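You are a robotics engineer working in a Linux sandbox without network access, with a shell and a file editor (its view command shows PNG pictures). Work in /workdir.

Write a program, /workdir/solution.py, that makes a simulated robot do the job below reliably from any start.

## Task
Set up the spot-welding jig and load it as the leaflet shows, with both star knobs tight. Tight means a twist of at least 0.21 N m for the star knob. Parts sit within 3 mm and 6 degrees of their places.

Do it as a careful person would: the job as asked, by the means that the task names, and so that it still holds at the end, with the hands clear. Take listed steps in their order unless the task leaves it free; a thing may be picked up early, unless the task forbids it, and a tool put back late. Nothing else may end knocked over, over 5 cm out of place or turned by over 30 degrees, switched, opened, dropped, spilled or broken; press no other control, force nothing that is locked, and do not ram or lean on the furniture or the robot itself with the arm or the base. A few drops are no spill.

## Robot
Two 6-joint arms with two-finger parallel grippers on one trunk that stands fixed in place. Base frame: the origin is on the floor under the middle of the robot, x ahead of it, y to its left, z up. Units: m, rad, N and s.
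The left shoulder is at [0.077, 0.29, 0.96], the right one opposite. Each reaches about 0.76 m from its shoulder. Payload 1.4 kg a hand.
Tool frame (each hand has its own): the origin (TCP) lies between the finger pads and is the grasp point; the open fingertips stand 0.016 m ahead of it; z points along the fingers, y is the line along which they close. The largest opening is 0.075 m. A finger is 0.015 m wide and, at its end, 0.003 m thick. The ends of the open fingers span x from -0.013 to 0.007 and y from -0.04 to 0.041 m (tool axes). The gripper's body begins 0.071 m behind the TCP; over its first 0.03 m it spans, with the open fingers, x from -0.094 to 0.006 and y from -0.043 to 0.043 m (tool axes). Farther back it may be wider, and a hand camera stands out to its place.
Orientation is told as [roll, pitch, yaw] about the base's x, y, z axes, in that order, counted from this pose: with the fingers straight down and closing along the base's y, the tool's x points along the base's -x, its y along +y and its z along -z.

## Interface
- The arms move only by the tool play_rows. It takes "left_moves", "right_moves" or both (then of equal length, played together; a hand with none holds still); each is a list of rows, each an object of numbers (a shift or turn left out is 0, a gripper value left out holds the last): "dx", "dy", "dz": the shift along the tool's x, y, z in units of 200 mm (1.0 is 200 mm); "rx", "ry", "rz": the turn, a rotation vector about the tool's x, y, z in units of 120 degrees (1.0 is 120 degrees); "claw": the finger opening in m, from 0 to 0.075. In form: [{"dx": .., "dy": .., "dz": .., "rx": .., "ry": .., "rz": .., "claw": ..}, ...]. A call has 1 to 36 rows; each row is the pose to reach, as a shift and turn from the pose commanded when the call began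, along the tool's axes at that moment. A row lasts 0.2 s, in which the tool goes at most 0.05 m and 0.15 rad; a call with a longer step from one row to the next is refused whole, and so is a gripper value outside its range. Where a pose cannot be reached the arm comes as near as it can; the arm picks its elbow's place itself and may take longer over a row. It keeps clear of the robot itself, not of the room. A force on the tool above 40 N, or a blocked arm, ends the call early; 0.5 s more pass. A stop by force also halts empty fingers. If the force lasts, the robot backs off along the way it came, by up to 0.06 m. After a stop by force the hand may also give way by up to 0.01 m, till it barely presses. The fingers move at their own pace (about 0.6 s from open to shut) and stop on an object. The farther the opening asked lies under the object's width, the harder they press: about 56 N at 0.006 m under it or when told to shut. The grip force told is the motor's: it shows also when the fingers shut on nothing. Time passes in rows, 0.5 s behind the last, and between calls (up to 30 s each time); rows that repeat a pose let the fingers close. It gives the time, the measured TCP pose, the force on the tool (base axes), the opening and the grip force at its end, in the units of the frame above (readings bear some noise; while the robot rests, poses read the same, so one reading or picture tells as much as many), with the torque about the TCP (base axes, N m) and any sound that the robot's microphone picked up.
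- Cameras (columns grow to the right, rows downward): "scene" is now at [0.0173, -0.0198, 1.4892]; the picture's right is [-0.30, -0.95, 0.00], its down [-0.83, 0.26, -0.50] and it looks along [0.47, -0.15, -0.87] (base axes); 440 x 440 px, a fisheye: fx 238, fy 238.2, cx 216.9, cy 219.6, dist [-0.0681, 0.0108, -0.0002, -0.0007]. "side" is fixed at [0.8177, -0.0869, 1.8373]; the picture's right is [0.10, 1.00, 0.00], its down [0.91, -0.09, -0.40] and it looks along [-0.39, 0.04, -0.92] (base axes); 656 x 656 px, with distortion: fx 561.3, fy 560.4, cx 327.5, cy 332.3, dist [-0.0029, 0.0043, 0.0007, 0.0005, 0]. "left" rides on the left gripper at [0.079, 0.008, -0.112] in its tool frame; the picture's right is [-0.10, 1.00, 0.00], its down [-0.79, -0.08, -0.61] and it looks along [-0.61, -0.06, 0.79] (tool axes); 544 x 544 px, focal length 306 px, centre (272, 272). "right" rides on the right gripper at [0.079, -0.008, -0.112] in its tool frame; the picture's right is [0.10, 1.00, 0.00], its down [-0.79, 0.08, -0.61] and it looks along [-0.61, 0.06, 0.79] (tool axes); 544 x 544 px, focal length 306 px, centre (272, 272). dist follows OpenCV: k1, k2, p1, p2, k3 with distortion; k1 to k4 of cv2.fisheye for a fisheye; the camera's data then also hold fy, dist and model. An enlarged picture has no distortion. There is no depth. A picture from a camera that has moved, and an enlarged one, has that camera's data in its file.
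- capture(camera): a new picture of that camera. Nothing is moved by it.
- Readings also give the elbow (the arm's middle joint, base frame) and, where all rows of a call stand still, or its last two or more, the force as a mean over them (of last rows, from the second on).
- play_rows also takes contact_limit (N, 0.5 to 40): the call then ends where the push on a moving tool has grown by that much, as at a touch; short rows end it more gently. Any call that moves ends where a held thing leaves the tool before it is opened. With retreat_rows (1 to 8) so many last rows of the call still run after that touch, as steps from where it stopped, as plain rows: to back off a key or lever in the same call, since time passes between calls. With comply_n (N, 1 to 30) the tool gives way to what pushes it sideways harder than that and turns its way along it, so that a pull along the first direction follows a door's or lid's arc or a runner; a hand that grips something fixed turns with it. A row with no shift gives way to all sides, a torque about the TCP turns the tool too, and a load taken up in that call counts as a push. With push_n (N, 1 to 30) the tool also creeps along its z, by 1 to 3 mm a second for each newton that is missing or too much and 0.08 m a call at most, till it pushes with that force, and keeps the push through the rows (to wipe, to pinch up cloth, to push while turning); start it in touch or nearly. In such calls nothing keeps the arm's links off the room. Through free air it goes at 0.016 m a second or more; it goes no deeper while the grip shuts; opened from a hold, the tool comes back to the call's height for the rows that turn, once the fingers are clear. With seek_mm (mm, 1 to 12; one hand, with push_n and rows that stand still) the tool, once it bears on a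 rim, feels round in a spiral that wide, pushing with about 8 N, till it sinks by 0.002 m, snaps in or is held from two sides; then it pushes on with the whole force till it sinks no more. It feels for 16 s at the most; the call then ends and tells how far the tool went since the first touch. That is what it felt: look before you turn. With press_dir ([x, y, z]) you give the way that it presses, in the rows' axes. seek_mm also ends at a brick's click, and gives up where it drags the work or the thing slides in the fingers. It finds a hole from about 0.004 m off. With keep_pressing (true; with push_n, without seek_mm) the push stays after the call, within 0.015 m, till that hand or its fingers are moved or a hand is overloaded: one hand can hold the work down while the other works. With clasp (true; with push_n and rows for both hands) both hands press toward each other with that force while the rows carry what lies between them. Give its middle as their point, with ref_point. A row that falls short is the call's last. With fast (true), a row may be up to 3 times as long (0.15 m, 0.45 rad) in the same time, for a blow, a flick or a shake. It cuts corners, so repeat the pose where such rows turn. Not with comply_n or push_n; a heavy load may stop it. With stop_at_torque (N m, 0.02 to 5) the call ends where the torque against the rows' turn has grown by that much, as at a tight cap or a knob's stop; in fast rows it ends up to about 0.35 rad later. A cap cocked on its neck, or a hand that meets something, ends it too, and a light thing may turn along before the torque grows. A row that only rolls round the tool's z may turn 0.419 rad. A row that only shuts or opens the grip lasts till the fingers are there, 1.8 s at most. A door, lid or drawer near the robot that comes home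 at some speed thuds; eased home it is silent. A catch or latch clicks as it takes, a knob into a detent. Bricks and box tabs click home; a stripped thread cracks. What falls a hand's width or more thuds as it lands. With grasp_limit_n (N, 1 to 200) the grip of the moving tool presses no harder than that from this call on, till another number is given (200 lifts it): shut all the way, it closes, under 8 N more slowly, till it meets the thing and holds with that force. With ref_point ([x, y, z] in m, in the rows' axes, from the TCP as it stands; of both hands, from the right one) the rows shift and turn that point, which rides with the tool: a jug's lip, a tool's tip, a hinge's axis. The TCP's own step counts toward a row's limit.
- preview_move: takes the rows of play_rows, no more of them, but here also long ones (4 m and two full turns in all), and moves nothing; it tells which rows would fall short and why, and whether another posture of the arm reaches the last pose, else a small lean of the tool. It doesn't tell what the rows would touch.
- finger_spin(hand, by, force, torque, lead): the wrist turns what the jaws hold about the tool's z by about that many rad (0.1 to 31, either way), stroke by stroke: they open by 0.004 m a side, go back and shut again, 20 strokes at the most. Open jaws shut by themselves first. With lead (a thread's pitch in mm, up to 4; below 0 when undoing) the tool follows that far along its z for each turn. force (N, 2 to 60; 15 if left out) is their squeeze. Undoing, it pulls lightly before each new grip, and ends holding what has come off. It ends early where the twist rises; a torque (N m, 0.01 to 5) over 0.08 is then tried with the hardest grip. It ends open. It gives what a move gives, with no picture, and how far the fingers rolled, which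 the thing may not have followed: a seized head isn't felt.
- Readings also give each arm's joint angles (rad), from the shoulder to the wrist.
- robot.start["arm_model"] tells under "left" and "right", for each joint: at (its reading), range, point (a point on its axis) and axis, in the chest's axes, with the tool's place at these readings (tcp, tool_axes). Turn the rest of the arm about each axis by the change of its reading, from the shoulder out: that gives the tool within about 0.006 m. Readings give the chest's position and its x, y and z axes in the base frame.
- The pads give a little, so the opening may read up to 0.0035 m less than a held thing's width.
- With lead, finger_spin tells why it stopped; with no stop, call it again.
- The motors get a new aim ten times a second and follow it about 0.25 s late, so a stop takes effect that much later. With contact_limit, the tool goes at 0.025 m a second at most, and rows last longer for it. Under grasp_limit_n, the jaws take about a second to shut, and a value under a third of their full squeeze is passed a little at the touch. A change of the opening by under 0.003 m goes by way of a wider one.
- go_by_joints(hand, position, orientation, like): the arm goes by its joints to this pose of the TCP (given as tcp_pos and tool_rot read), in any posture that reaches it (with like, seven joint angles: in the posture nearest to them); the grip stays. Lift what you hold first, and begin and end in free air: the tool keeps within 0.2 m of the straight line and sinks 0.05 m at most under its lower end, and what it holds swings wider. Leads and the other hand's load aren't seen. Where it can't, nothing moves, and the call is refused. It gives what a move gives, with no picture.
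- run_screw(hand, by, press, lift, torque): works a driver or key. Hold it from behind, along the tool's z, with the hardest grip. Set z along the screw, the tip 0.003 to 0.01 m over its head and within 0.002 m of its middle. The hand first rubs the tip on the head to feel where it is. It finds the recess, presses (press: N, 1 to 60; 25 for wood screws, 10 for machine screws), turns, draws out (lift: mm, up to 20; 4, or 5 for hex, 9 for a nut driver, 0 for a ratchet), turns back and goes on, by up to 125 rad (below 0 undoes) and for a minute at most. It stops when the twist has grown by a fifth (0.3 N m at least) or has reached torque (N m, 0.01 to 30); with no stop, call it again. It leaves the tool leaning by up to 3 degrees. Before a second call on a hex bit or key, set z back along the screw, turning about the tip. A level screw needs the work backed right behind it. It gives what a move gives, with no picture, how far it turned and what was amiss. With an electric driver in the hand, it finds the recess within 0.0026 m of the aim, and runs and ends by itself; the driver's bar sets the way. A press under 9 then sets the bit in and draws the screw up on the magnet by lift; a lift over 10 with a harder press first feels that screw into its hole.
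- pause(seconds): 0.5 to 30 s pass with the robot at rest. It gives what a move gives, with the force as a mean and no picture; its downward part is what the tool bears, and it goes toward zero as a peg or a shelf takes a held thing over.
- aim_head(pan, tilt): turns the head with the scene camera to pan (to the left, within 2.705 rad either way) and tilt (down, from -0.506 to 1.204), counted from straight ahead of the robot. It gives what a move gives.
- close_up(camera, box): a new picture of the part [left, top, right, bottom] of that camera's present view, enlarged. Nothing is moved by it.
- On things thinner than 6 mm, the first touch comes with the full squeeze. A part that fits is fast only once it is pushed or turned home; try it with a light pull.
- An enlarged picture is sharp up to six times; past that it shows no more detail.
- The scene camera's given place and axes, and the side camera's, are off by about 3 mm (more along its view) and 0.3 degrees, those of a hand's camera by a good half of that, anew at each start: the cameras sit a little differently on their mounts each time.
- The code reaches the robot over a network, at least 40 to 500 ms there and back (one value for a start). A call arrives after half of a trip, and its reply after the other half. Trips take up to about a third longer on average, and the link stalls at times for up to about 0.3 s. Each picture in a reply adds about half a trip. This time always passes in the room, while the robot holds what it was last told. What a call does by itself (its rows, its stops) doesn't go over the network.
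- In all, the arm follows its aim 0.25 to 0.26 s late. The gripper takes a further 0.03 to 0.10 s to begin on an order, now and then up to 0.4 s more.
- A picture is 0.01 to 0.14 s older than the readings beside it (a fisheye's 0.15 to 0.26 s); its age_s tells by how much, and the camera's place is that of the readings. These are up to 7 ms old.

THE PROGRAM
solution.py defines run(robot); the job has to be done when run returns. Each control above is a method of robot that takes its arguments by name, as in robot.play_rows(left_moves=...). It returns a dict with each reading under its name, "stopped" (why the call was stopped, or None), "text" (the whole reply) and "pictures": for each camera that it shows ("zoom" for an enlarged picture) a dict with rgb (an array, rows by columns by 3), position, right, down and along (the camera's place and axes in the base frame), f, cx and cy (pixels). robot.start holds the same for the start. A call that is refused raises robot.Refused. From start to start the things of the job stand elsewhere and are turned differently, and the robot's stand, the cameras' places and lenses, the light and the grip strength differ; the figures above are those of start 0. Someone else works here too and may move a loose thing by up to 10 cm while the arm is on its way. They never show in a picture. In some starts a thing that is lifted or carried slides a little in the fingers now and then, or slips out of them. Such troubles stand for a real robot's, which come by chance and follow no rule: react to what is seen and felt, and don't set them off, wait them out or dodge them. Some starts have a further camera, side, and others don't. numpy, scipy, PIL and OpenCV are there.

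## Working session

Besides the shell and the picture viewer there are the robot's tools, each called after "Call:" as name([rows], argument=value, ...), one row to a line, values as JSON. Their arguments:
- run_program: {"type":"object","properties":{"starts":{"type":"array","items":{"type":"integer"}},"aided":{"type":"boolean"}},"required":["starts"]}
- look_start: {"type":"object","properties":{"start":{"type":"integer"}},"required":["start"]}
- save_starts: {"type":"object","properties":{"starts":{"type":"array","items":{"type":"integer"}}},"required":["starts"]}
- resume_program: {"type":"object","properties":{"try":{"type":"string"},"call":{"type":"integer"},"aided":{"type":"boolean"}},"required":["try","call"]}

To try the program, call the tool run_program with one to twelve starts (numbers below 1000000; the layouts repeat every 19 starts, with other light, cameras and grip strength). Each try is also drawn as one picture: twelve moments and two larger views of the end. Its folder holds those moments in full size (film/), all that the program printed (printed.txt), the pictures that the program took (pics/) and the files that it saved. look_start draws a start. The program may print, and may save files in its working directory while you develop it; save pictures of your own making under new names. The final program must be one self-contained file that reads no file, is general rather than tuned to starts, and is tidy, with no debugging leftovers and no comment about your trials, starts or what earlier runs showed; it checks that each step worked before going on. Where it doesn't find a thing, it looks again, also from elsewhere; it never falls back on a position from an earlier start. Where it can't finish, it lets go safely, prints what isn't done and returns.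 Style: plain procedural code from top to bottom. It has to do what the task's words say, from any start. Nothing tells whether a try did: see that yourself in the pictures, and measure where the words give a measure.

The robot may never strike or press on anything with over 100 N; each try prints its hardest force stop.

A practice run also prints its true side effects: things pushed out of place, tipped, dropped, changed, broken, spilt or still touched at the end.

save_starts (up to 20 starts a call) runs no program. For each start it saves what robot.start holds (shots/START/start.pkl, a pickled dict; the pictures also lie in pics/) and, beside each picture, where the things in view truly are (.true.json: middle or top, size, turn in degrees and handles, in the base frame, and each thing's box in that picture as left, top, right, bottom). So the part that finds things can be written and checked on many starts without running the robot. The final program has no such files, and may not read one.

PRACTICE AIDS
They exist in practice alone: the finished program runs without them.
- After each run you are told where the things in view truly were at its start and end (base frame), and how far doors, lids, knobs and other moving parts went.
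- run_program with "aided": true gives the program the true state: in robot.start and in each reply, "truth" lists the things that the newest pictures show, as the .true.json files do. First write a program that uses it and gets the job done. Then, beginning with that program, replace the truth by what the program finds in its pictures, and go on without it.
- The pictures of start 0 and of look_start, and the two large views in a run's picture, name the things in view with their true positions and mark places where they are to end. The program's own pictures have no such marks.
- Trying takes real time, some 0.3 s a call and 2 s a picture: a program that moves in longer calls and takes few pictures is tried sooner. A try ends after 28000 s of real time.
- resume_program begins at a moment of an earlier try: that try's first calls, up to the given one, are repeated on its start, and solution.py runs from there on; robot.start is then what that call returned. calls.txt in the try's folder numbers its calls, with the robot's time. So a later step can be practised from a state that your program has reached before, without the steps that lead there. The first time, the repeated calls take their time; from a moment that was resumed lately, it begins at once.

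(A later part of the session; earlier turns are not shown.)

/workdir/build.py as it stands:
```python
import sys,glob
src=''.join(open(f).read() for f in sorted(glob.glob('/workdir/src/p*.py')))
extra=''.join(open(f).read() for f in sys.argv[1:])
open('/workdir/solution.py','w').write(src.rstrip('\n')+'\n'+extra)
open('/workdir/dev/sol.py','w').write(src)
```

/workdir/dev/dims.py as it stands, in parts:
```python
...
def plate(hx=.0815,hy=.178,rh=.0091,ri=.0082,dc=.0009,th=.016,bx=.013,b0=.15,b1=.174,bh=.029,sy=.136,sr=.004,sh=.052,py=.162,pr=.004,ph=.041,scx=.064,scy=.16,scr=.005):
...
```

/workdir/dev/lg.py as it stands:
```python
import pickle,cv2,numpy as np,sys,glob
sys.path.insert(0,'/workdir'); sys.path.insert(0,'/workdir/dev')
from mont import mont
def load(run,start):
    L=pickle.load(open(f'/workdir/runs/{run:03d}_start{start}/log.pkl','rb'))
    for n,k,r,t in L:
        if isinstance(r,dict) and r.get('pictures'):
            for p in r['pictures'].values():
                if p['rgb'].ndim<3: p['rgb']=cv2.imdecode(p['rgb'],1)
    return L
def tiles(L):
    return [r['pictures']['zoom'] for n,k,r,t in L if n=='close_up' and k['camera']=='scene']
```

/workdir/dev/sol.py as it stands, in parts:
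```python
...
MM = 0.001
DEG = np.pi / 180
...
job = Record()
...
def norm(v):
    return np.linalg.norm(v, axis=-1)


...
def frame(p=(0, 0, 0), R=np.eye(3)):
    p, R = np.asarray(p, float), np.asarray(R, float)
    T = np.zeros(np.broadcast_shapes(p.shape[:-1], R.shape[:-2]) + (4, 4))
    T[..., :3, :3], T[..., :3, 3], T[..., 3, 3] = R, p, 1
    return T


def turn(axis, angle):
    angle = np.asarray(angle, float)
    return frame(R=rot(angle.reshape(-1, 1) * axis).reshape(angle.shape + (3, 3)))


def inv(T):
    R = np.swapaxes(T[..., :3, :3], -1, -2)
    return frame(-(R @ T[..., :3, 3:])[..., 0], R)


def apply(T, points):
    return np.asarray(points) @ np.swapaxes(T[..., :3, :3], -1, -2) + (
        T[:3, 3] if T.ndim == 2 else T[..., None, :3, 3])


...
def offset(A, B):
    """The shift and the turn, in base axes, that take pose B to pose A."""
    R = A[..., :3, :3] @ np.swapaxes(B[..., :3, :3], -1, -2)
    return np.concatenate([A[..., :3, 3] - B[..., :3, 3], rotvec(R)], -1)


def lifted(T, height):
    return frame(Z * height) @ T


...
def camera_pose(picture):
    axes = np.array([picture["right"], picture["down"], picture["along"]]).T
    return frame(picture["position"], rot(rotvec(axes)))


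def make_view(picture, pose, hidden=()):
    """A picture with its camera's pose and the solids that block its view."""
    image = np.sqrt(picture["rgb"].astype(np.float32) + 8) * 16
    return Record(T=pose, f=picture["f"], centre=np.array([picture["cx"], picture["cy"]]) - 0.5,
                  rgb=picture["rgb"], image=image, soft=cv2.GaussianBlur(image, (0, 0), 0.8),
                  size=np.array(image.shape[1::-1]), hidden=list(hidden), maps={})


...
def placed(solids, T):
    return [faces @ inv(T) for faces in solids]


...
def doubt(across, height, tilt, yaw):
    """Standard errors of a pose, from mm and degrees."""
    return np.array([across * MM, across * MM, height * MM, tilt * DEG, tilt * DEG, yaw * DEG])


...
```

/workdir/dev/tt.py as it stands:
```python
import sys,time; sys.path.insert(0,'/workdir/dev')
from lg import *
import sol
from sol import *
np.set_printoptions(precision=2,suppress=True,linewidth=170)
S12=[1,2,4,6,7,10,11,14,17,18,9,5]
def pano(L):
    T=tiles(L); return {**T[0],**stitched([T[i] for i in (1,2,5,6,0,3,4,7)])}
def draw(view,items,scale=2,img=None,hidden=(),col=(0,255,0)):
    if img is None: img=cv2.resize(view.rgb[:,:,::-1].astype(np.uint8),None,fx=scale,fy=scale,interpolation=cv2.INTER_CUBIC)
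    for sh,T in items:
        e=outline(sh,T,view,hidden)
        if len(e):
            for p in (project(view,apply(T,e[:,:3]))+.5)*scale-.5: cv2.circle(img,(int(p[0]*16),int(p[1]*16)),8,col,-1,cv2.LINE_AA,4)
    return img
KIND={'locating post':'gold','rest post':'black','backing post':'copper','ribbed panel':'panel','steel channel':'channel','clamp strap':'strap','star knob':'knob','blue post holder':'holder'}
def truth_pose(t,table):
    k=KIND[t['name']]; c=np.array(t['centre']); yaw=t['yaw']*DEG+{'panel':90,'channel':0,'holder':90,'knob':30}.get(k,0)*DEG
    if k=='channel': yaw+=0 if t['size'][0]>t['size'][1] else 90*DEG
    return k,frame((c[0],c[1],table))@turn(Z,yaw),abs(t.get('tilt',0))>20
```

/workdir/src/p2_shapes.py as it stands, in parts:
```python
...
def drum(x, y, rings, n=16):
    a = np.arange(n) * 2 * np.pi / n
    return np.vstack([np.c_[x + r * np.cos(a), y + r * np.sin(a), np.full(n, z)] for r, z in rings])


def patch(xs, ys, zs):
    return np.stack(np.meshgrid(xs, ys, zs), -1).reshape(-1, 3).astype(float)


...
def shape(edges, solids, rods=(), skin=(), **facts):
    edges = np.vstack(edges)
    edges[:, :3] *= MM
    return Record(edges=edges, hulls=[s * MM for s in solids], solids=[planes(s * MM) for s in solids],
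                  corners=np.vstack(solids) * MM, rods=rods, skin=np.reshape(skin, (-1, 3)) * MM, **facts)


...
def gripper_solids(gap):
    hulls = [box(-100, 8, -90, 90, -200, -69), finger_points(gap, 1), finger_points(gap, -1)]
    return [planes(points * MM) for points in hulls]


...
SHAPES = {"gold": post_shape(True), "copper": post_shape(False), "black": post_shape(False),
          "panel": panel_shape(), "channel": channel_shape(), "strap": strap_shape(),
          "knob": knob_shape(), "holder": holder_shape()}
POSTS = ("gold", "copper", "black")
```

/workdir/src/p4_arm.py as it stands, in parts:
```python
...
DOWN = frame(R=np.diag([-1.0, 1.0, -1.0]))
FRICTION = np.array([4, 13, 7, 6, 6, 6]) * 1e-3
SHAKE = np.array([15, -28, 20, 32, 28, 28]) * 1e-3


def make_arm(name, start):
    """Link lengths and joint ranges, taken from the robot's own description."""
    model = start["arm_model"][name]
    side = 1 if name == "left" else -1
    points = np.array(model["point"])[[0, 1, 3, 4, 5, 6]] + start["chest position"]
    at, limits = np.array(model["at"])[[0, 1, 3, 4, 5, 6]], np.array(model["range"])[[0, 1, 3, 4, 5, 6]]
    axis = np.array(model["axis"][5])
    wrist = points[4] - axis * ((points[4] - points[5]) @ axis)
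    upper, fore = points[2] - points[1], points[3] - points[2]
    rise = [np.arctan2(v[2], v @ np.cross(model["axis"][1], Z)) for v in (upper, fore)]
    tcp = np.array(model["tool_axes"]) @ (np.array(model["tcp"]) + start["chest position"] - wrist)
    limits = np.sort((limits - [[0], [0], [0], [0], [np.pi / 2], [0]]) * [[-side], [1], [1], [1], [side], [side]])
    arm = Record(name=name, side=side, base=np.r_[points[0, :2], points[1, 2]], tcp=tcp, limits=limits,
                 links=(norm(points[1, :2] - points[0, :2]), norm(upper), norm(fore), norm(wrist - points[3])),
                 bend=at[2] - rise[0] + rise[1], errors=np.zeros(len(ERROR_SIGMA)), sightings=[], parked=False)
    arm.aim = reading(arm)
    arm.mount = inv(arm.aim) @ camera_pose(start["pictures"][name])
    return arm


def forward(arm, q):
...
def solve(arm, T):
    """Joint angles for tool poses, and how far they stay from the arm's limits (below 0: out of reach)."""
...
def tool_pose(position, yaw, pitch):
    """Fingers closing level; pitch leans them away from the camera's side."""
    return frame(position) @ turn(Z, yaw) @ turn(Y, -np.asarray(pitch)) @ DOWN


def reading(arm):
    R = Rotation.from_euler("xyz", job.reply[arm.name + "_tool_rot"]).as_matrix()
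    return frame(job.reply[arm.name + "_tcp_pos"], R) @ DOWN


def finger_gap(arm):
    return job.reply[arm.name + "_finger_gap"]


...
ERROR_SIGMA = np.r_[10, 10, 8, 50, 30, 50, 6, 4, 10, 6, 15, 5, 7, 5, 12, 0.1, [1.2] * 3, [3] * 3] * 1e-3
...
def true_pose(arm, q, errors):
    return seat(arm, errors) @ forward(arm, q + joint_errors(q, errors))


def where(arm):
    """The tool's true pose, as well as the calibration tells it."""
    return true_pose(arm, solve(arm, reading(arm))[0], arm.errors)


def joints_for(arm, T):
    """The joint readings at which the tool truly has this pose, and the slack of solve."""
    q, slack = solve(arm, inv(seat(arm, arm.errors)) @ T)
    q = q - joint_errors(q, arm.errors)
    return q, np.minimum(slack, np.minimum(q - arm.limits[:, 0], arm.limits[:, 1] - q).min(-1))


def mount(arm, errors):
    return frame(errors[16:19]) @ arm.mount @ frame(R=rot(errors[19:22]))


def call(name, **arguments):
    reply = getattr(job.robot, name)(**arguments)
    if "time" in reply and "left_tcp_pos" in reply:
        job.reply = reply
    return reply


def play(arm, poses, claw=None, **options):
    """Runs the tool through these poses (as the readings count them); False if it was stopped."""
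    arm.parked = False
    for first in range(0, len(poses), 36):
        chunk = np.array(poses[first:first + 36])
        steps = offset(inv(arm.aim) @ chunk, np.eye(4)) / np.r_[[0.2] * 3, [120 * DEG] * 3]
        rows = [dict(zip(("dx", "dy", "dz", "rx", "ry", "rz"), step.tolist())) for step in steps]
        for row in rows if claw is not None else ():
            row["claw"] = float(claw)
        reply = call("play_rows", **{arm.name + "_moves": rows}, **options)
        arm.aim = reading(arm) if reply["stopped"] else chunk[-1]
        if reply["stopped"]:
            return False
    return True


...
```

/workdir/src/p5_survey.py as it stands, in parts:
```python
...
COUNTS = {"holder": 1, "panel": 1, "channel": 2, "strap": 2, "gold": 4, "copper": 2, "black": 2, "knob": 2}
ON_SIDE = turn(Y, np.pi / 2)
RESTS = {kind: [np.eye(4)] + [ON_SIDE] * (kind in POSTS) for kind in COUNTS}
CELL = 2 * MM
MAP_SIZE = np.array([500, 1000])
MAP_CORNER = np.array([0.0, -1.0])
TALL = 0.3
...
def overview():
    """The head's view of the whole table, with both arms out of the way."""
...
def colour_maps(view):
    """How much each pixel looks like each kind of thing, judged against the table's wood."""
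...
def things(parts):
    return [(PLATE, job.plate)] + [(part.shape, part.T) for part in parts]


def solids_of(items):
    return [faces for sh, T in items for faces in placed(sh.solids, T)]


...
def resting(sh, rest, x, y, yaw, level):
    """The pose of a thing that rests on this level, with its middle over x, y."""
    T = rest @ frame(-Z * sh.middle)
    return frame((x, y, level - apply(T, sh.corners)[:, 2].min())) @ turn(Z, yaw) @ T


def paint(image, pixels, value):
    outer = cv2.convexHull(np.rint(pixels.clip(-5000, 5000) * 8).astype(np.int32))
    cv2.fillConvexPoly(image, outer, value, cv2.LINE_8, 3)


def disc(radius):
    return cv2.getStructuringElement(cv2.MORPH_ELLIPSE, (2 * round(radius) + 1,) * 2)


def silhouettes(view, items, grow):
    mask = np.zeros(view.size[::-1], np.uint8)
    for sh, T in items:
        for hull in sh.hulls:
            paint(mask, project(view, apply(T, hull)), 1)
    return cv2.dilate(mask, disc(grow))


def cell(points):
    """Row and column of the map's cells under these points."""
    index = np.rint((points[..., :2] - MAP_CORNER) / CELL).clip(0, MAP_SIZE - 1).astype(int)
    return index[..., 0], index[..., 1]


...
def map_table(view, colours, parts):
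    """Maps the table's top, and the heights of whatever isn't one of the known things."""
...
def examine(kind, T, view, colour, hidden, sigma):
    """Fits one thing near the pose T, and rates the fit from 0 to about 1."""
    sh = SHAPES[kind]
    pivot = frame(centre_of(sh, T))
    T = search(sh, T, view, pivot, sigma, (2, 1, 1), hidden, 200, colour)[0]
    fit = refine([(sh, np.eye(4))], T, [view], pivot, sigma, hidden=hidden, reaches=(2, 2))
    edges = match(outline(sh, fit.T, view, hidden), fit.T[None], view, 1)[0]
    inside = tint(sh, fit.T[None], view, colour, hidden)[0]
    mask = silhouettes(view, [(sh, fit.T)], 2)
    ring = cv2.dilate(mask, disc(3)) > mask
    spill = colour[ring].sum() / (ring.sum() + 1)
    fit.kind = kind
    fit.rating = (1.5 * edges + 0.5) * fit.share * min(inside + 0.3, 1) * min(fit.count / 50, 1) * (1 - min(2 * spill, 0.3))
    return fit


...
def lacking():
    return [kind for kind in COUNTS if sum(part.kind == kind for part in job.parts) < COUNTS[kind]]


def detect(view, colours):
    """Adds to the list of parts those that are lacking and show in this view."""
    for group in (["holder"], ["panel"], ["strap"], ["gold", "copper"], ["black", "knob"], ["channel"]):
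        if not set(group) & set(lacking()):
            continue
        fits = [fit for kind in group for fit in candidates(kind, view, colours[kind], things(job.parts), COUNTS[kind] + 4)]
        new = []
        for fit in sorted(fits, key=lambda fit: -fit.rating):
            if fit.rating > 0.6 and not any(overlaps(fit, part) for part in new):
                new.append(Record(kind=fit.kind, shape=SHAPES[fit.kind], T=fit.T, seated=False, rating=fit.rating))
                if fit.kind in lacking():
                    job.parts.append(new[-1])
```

```bash
cd /workdir && python3 - <<'EOF'
p='src/p5_survey.py'; s=open(p).read()
s=s.replace("spill = colour[ring].sum() / (ring.sum() + 1)","spill = (colour[ring] > 0.95).sum() / (ring.sum() + 1)")
s=s.replace("fit.rating > 0.6 and","fit.rating > 0.55 and")
s+='''def survey():
    """Follows the loose parts in a new overview, finds those that have gone, and maps the table."""
    view = overview()
    colours = colour_maps(view)
    for part in [part for part in job.parts if not part.seated]:
        others = things([other for other in job.parts if other is not part])
        colour = colours[part.kind] * (1 - silhouettes(view, others, 2) * (1 - silhouettes(view, [(part.shape, part.T)], 0)))
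        fit = examine(part.kind, part.T, view, colour, solids_of(others), doubt(2, 0, 0, 2 * turnable(part)))
        if fit.rating > 0.7 * part.rating:
            part.T, part.rating = fit.T, fit.rating
        else:
            job.parts.remove(part)
    if lacking():
        map_table(view, colours, job.parts)
        detect(view, colours)
    map_table(view, colours, job.parts)


def turnable(part):
    """Whether a turn about the upright changes how the part looks."""
    return part.shape.turns > 0 or abs(part.T[2, 2]) < 0.7


'''
open(p,'w').write(s)
p='src/p4_arm.py'; s=open(p).read()
s=s.replace('''FRICTION = np.array([4, 13, 7, 6, 6, 6]) * 1e-3
SHAKE = np.array([15, -28, 20, 32, 28, 28]) * 1e-3
''','''FRICTION = np.array([2.5, 11, 2.5, 2.5, 5, 4]) * 1e-3
BACK_OFF = np.array([13, 32, 18, 18, 19, 18]) * 1e-3
''')
s=s.replace("sightings=[], parked=False)","sightings=[],\n                 parked=False, lead=np.zeros(6), sag=np.zeros(6))")
a=s.index("def play(")
s=s[:a]+'''def play(arm, joints, claw=None, **options):
    """Runs the arm through these joint angles, one row each; False if it was stopped."""
    arm.parked = False
    poses = forward(arm, np.clip(joints, arm.limits[:, 0] + 0.004, arm.limits[:, 1] - 0.004))
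    for first in range(0, len(poses), 36):
        chunk = poses[first:first + 36]
        steps = offset(inv(arm.aim) @ chunk, np.eye(4)) / np.r_[[0.2] * 3, [120 * DEG] * 3]
        rows = [dict(zip(("dx", "dy", "dz", "rx", "ry", "rz"), step.tolist())) for step in steps]
        for row in rows if claw is not None else ():
            row["claw"] = float(claw)
        reply = call("play_rows", **{arm.name + "_moves": rows}, **options)
        arm.aim = reading(arm) if reply["stopped"] else chunk[-1]
        if reply["stopped"]:
            return False
    return True


def aimed(arm):
    return solve(arm, arm.aim)[0]


def joints_now(arm):
    return solve(arm, reading(arm))[0]


def joint_path(arm, start, end, step=0.04, angle=0.125):
    """Joint angles along a straight joint move, each pose near enough to the one before."""
    fine = np.linspace(start, end, 41)
    poses = forward(arm, fine)
    d = offset(poses[1:], poses[:-1])
    way = np.r_[0, np.cumsum(np.maximum(norm(d[:, :3]) / step, norm(d[:, 3:]) / angle) + 1e-6)]
    stops = np.linspace(0, way[-1], int(np.ceil(way[-1])) + 1)[1:]
    return list(np.stack([np.interp(stops, way, column) for column in fine.T], -1))


def upright_path(arm, T, start, end, step):
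    """Joint angles that carry the tool from one height over the pose T to another."""
    heights = np.linspace(start, end, int(abs(end - start) / step) + 2)[1:]
    return list(joints_for(arm, frame(heights[:, None] * Z) @ T)[0] + arm.lead + arm.sag)


def run_in(arm, T, start):
    """Joint angles that bring each joint to T from the side that it leaves when the tool sinks.

    So friction holds each joint back by a known amount, which the aim makes up for.
    """
    q, above = joints_for(arm, np.array([T, lifted(T, 3 * MM)]))[0]
    arm.lead = FRICTION * np.sign(q - above)
    path = [q + arm.lead + arm.sag + (above - q - BACK_OFF * np.sign(q - above)) * share
            for share in (1, 0.55, 0.25, 0.08, 0)]
    return joint_path(arm, start, path[0], 0.015, 0.08) + path


def settle(arm, T, tolerance, tries=3):
    """Brings the tool to rest at T, and learns from each miss how the load pulls the arm off."""
    for _ in range(tries):
        path = run_in(arm, T, aimed(arm))
        if not play(arm, path + path[-1:]):
            return False
        miss = offset(T, where(arm))
        arm.sag = (arm.sag + 0.5 * (joints_for(arm, T)[0] - joints_now(arm))).clip(-0.04, 0.04)
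        if max(norm(miss[:2]), abs(miss[2]) / 2) < tolerance:
            break
    return True


def set_fingers(arm, gap, rows=4):
    return play(arm, [aimed(arm)] * rows, claw=gap)


def hand_view(arm):
    """A picture from the hand's camera, placed by the calibration."""
    picture = call("capture", camera=arm.name)["pictures"][arm.name]
    q = solve(arm, camera_pose(picture) @ inv(arm.mount))[0]
    tool = true_pose(arm, q, arm.errors)
    view = make_view(picture, tool @ mount(arm, arm.errors), placed(gripper_solids(finger_gap(arm)), tool))
    view.q, view.tool = q, tool
    return view


def note_sighting(arm, view, fit):
    """Keeps where the camera truly was, going by a fit of the jig about the tool's point."""
    spread = np.linalg.inv(fit.info + np.eye(6)) / 2 + np.diag(doubt(0.5, 0.5, 0.09, 0.09) ** 2)
    arm.sightings.append((view.q, job.plate @ inv(fit.T) @ view.T, np.linalg.inv(np.linalg.cholesky(spread))))


def calibrate(arm):
    """Fits the arm's errors to its sightings of the jig."""
    q, cameras, weights = (np.array(column) for column in zip(*arm.sightings))

    def misfit(errors):
        d = offset(true_pose(arm, q, errors) @ mount(arm, errors) @ inv(arm.mount), cameras @ inv(arm.mount))
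        return (weights @ d[..., None])[..., 0]

    for _ in range(3):
        r = misfit(arm.errors)
        trust = np.minimum(1, 5 / (norm(r)[:, None] + 1e-9)) ** 0.5
        J = np.array([(trust * (misfit(arm.errors + d) - r)).ravel() for d in np.diag(ERROR_SIGMA * 1e-3)]).T * 1e3
        gradient = J.T @ (trust * r).ravel() + arm.errors / ERROR_SIGMA
        arm.errors = arm.errors - ERROR_SIGMA * np.linalg.solve(J.T @ J + np.eye(len(gradient)), gradient)


'''
s=s.replace("return true_pose(arm, solve(arm, reading(arm))[0], arm.errors)","return true_pose(arm, joints_now(arm), arm.errors)")
open(p,'w').write(s)
EOF
cat > src/p6_plan.py <<'EOF'
# ---------------------------------------------------------------- planning grasps and hops

HOVER = 45 * MM
FINGER_ROOM = 6.5 * MM
PITCHES = (-45, -40, -30, -20, -10, 0, 10, 20, 27, 34, 40, 44, 47, 50, 53, 56)


def finger_skin(gap):
    points = []
    for z in (16.5, 12, 7, 1, -6, -14, -23, -33, -45, -58):
        far, near = -3 - 0.72 * (16.5 - z), min(8 - z / 8, 8.5)
        ys = gap / MM / 2 + np.array([0, 3.5 + max(0, 6 - z) / 3])
        points.append(patch(np.linspace(far, near, int((near - far) / 8) + 2), np.r_[ys, -ys], z))
    return np.vstack(points) * MM


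def body_skin(arm, gap):
    half = max(45, gap / MM / 2 + 28)
    rail = patch(np.linspace(-94, 8, 6), np.linspace(-half, half, 6), (-69, -95))
    motor = drum(-44, 0, [(38, -125), (38, -160), (45, -200), (45, -240)], 10)
    camera = apply(arm.mount, patch((-18, 0, 18), (-18, 0, 18), (-45, -28, -10)) * MM)
    return np.vstack([rail * MM, motor * MM, camera])


def map_heights(parts):
    """The heights over the table, widened by several margins."""
    heights = np.zeros(MAP_SIZE, np.float32)
    hulls = [apply(T, hull) for sh, T in things(parts) for hull in sh.hulls]
    for points in sorted(hulls, key=lambda points: points[:, 2].max()):
        paint(heights, ((points[:, :2] - MAP_CORNER) / CELL)[:, ::-1], points[:, 2].max() - job.table)
    heights = np.maximum(heights, job.strange)
    heights[:80, 410:590] = 2 * TALL
    job.heights = {margin: cv2.dilate(heights, disc(margin / 2)) for margin in (2, 6, 10, 20)}


def clearance(poses, points, margin):
    """For each pose, the least height of these points over what lies within the margin."""
    world = apply(poses.astype(np.float32), points.astype(np.float32))
    return (world[..., 2] - job.heights[margin][cell(world)]).min(-1) - job.table


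def tip_depth(pitch):
    return (16.5 * np.cos(pitch) + (6 if pitch > 0 else -3) * np.sin(pitch)) * MM


def grasps_of(kind):
    """Ways to hold a part: the tool's pose on it, the opening, and ways to come at it aslant.

    A part that is taken aslant tips over to the pads as they close.
    """
    if kind in POSTS:
        return [Record(G=tool_pose(Z * 28 * MM, 0, a * DEG) @ frame(-Z * 8 * MM), width=25 * MM, cost=0, slants=[])
                for a in PITCHES + (-120, -110, -90, -70, -60, 70, 90, 110, 120, 130)]
    faces = {"knob": [(0, 31, 4, 18, 0)], "strap": [(0, 26, 2.5, 12, 14)], "panel": [(0, 26, 4, 19.3, 0)],
             "channel": [(0, 35, 3, 21.6, 20), (16.9, 1.2, 7, 21.6, 42), (-16.9, 1.2, 7, 21.6, 42)]}[kind]
    along = {"knob": (0, -5), "strap": (-12, 12, -30, 30), "panel": (0, -25, 25), "channel": (0, -25, 25, -48, 48)}[kind]
    grasps = []
    for x, (y, width, floor, top, most) in [(x, face) for x in along for face in faces]:
        for pitch, flip in [(a * DEG, flip) for a in PITCHES[2:] for flip in (0, np.pi)[:1 + (kind == "strap")]]:
            height = floor * MM + tip_depth(pitch)
            back = (height - (floor + top) / 2 * MM - 2 * MM) * np.tan(pitch) * np.cos(flip)
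            G = tool_pose((x * MM - back, y * MM, height), flip, pitch)
            grasp = Record(G=G, width=width * MM, cost=(width < 5) + (x / 40) ** 2 + abs(x) / 5 * (kind == "knob"), slants=[])
            for a in np.linspace(0, most, 4)[1:] * DEG if most else ():
                low = 2 + 6.5 * np.sin(a)
                span = width * np.cos(a) + (top - low) * np.sin(a)
                for side in (-1, 1):
                    tips = (0, y + side * (span * np.cos(a) - width) / 2, low + span * np.sin(a) / 2)
                    tip = frame(np.array(tips) * MM) @ turn(X, side * a) @ frame(np.array((0, -y, -floor)) * MM)
                    grasp.slants.append((tip @ G, span * MM, 0.5 + a / (20 * DEG)))
            grasps.append(grasp)
    return grasps


def pose_costs(arm, poses, gap, spare=0.0):
    """How awkward each of these tool poses is; infinite where it is out of reach or touches something."""
    cost = np.full(len(poses), np.inf)
    ok = np.flatnonzero(poses[:, 2, 2] < -0.5)
    slack = np.minimum(*(joints_for(arm, lifted(poses[ok], h))[1] for h in (0, HOVER)))
    ok, slack = ok[slack > 0.02 + spare], slack[slack > 0.02 + spare]
    fingers, body = finger_skin(gap), body_skin(arm, gap)
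    for points, margin, least in ((body, 10, 4 * MM), (fingers, 2, 0.8 * MM)):
        free = clearance(poses[ok], points, margin) > least + spare / 10 * (margin > 2)
        ok, slack = ok[free], slack[free]
    cost[ok] = ((np.arccos(-poses[ok, 2, 2].clip(-1, 1)) / (35 * DEG)) ** 2 + 0.04 / slack
                + 1.5 * (clearance(poses[ok], fingers, 6) < 0.8 * MM) + (clearance(poses[ok], body, 20) < 12 * MM))
    return cost


def likenesses(sh):
    """The turns about its own axis that leave a part the same."""
    return turn(Z, np.arange(sh.turns or 24) * 2 * np.pi / (sh.turns or 24))


def holds(part, places, picking=False, spare=0.0):
    """For each place of the part and each way to hold it: the least cost, and how to have it."""
    poses = places[:, None] @ likenesses(part.shape)
    costs, ways = [], []
    for arm in job.arms:
        for grasp in GRASPS[part.kind]:
            options = [(grasp.G, grasp.width, 0)] + grasp.slants * picking
            level = np.abs((poses @ grasp.G)[..., 2, 1]) < 0.13
            cost = np.full((len(options),) + level.shape, np.inf)
            for i, (G, span, extra) in enumerate(options):
                cost[i][level] = pose_costs(arm, poses[level] @ G, span + 2 * FINGER_ROOM, spare) + extra + grasp.cost / 2
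            cost = cost.transpose(1, 0, 2).reshape(len(places), -1)
            costs.append(cost.min(1))
            ways.append((arm, grasp, options, cost.argmin(1)))
    return Record(poses=poses, costs=np.array(costs).T, ways=ways)


def chosen(table, place, way):
    arm, grasp, options, best = table.ways[way]
    option, likeness = divmod(best[place], table.poses.shape[1])
    G, span, _ = options[option]
    return Record(arm=arm, grasp=grasp, T=table.poses[place, likeness], G=G, gap=span + 2 * FINGER_ROOM)


def free_places(part, most=24):
    """Poses in which the part could be set down on free table, spread over the arms' reach."""
    sh = part.shape
    room = cv2.distanceTransform(job.top & (job.heights[2] == 0), cv2.DIST_L2, 3) * CELL
    grid = patch(np.arange(0.25, 0.6, 0.015), np.arange(-0.6, 0.61, 0.015), job.table)
    grid = grid[(room[cell(grid)] > np.ptp(sh.corners[:, :2], axis=0).min() / 2 + 0.02)
                & (np.min([norm(grid[:, :2] - arm.base[:2]) for arm in job.arms], 0) < 0.52)]
    merit = np.minimum(room[cell(grid)], 0.07) - 0.1 * norm(grid - job.plate[:3, 3])
    places = []
    for _ in range(min(most, len(grid))):
        spot = grid[merit.argmax()]
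        merit[norm(grid - spot) < 0.05] -= 1
        for rest in RESTS[part.kind][:1 if part.T[2, 2] > 0.7 else None]:
            turns = sh.turns if rest[2, 2] > 0.5 else 1
            for yaw in np.arange(0, 359 / turns, 30) * DEG if turns else [0]:
                T = resting(sh, rest, *spot[:2], yaw, job.table)
                if room[cell(apply(T, np.vstack([sh.skin, sh.corners])))].min() > 0.018:
                    places.append(T)
    return np.array(places).reshape(-1, 4, 4)


def plan_hop(part, goals, staged):
    """The first hop of the cheapest way for the part to one of the goals, or None."""
    map_heights(job.parts)
    start = holds(part, part.T[None], picking=True)
    if np.isinf(start.costs).all():
        return None
    map_heights([other for other in job.parts if other is not part])
    tables = [(holds(part, goals), np.zeros(len(goals)))]
    places = free_places(part) if staged else []
    if len(places):
        stage = holds(part, places, spare=0.06)
        onward, ahead = tables[0][0].costs.min(0), np.full(len(places), np.inf)
        for _ in range(3):
            ahead = np.minimum(ahead, (stage.costs + onward).min(1) + 3 + 2 * norm(places[:, :3, 3] - job.plate[:3, 3]))
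            onward = np.minimum(onward, (stage.costs + ahead[:, None]).min(0))
        tables.append((stage, ahead))
    totals = [start.costs[0] + table.costs + ahead[:, None] for table, ahead in tables]
    best = int(np.argmin([total.min() for total in totals]))
    place, way = np.unravel_index(totals[best].argmin(), totals[best].shape)
    if np.isinf(totals[best].min()):
        return None
    return Record(part=part, pick=chosen(start, 0, way), put=chosen(tables[best][0], place, way),
                  goal=place if best == 0 else None, cost=totals[best].min())


GRASPS = {kind: grasps_of(kind) for kind in COUNTS if kind != "holder"}


EOF
python3 build.py; cd dev; cat > t12.py <<'EOF'
from tt import *
def slot(x,y,z,yaw=0): return frame(np.array((x,y,z))*MM)@turn(Z,yaw*DEG)
STEPS=[("gold",[slot(x,y,-14) for x in(-50,50) for y in(-50,50)]),("copper",[slot(0,y,-14) for y in(-50,50)]),("black",[slot(0,y,-14) for y in(-100,100)]),
("panel",[slot(0,0,28)]),("channel",[slot(0,y,29.2) for y in(-50,50)]),("strap",[slot(0,133*s,29.2,90*s) for s in(-1,1)]),("knob",[slot(0,136*s,51) for s in(-1,1)])]
def world(s,dx=0):
    st=pickle.load(open(f'/workdir/shots/{s}/start.pkl','rb')); job.reply=st
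    job.arms=[make_arm(n,st) for n in('left','right')]
    for a in job.arms: a.errors[10]=dx
    tr=json.load(open(glob.glob(f'/workdir/shots/{s}/pics/*scene*.true.json')[0])); tr=tr['things'] if isinstance(tr,dict) else tr
    h=[t for t in tr if t['name'].startswith('blue')][0]['centre']
    job.table=.74; job.plate=frame(({6:.507,14:.507,17:.557}.get(s,.457),{11:0,18:.2}.get(s,round((h[1]-.275)*20)/20),.758)); job.parts=[]
    for t in tr:
        if t['name'] in KIND:
            k,T,ly=truth_pose(t,.74)
            if ly: T=resting(SHAPES[k],ON_SIDE,*T[:2,3],{4:85,5:89,7:88,10:-13,11:-92,18:-8}[s]*DEG,.74)
            job.parts.append(Record(kind=k,shape=SHAPES[k],T=T,seated=False))
    g=np.stack(np.meshgrid(np.arange(500)*CELL,np.arange(1000)*CELL-1-job.plate[1,3],indexing='ij'))
    leaf=(g[0]>job.plate[0,3]+.25)&(abs(g[1]-.05)<.23)
    job.top=((g[0]>.233)&(abs(g[1])<.64)&~leaf).astype(np.uint8); job.strange=((leaf|((abs(g[1])>.73)&(g[0]>.22)))*TALL).astype(np.float32)
import json
def desc(c):
    T=c.T@c.G; return '%s p%d s%d'%(c.arm.name[0],round(np.arctan2(-T[2,0],-T[2,2])/DEG),round(np.arcsin(T[2,1])/DEG))
if __name__=='__main__':
  for s in [int(a) for a in sys.argv[2:]] or range(19):
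    world(s,float(sys.argv[1])); t=time.time(); out=[]; n=0
    if lacking(): print('lack',lacking())
    for kind,slots in STEPS:
        slots=[job.plate@x for x in slots]; k=0
        while slots and k<12:
            k+=1; P=[p for p in job.parts if p.kind==kind and not p.seated]
            H=[h for h in(plan_hop(p,np.array(slots),False) for p in P) if h]
            if not H or min(h.cost for h in H)>5: H=[h for h in(plan_hop(p,np.array(slots),True) for p in P) if h]
            if not H:
                out.append('FAIL:%s%s'%(kind,[p.T[:2,3].round(3).tolist() for p in P]))
                for p,x in zip(P,slots): p.T=x; p.seated=True
                break
            h=min(H,key=lambda h:h.cost); h.part.T=h.put.T; n+=1
            if h.goal is not None: slots.pop(h.goal); h.part.seated=True
            if h.goal is None or h.cost>4: out.append('%s(%s>%s%s %.1f)'%(kind[:3],desc(h.pick),desc(h.put)[2:-3],'' if h.goal is not None else '*',h.cost))
    print(s,n,'hops',round(time.time()-t),'s',' '.join(out),flush=True)
EOF
OMP_NUM_THREADS=1 timeout 550 python3 t12.py 0 0 1 2 3 4 5 6 7 8 > ../v/a.txt 2>&1 & OMP_NUM_THREADS=1 timeout 550 python3 t12.py 0 9 10 11 12 13 14 15 16 17 18 > ../v/b.txt 2>&1; wait; cat ../v/a.txt ../v/b.txt
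```

```text
0 16 hops 27 s gol(l p40 s0>p40 5.1) cop(l p40 s0>p40 4.4) str(r p-10 s0>p-10* 5.8)
1 17 hops 48 s gol(l p50 s0>p50 6.7) pan(r p0 s0>p0* 6.1) cha(r p0 s0>p0* 5.4) cha(l p40 s20>p40 8.2)
2 16 hops 32 s gol(l p40 s0>p40 4.4) cha(r p0 s-13>p0* 6.7)
3 15 hops 17 s 
4 16 hops 19 s bla(l p0 s0>p0* 9.4) bla(l p-40 s0>p50 6.0)
5 16 hops 27 s cop(l p0 s0>p0* 9.5) cop(l p-40 s0>p50 5.9) cha(r p44 s0>p44 6.5)
6 16 hops 28 s gol(l p44 s0>p44 4.9) pan(l p40 s0>p40 4.8) cha(r p20 s13>p20* 8.9)
7 17 hops 29 s bla(l p0 s0>p0* 8.6) bla(r p-37 s0>p53 5.1) cha(r p-10 s20>p-10* 8.6) str(l p34 s0>p34 4.1)
8 15 hops 23 s bla(l p47 s0>p47 5.2) cha(r p40 s0>p40 6.3)
9 15 hops 30 s gol(l p40 s0>p40 4.2) cha(r p40 s0>p40 6.3)
10 17 hops 28 s gol(l p20 s0>p20* 10.2) gol(l p-43 s0>p47 5.9) cha(r p-10 s0>p-10* 7.3)
11 15 hops 21 s bla(r p45 s0>p-45* 8.5) FAIL:channel[[0.695, -0.384]]
12 15 hops 21 s FAIL:gold[[0.706, 0.426]] pan(r p0 s0>p0* 6.2) cha(l p20 s20>p20 4.2)
13 16 hops 38 s pan(r p0 s0>p0* 5.5) cha(r p34 s0>p34 5.6) cha(l p27 s-20>p27 9.8)
14 17 hops 24 s gol(l p40 s0>p40 4.4) gol(l p27 s0>p27* 6.5) cop(l p27 s0>p27* 6.4) cha(r p40 s0>p40 6.0)
15 18 hops 20 s gol(r p40 s0>p40 4.3) gol(l p27 s0>p27* 6.6) bla(l p-10 s0>p-10* 5.4) kno(l p27 s0>p27* 6.3)
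16 16 hops 21 s kno(l p40 s0>p40* 7.8)
17 13 hops 24 s FAIL:gold[[0.701, 0.096]] bla(r p44 s0>p44 6.3) cha(r p40 s0>p40 5.8) FAIL:knob[[0.744, 0.214]]
18 16 hops 24 s bla(l p20 s0>p20* 10.3) bla(l p-43 s0>p47 6.0) cha(l p27 s0>p27 4.5) cha(l p34 s-14>p34 6.5)
```

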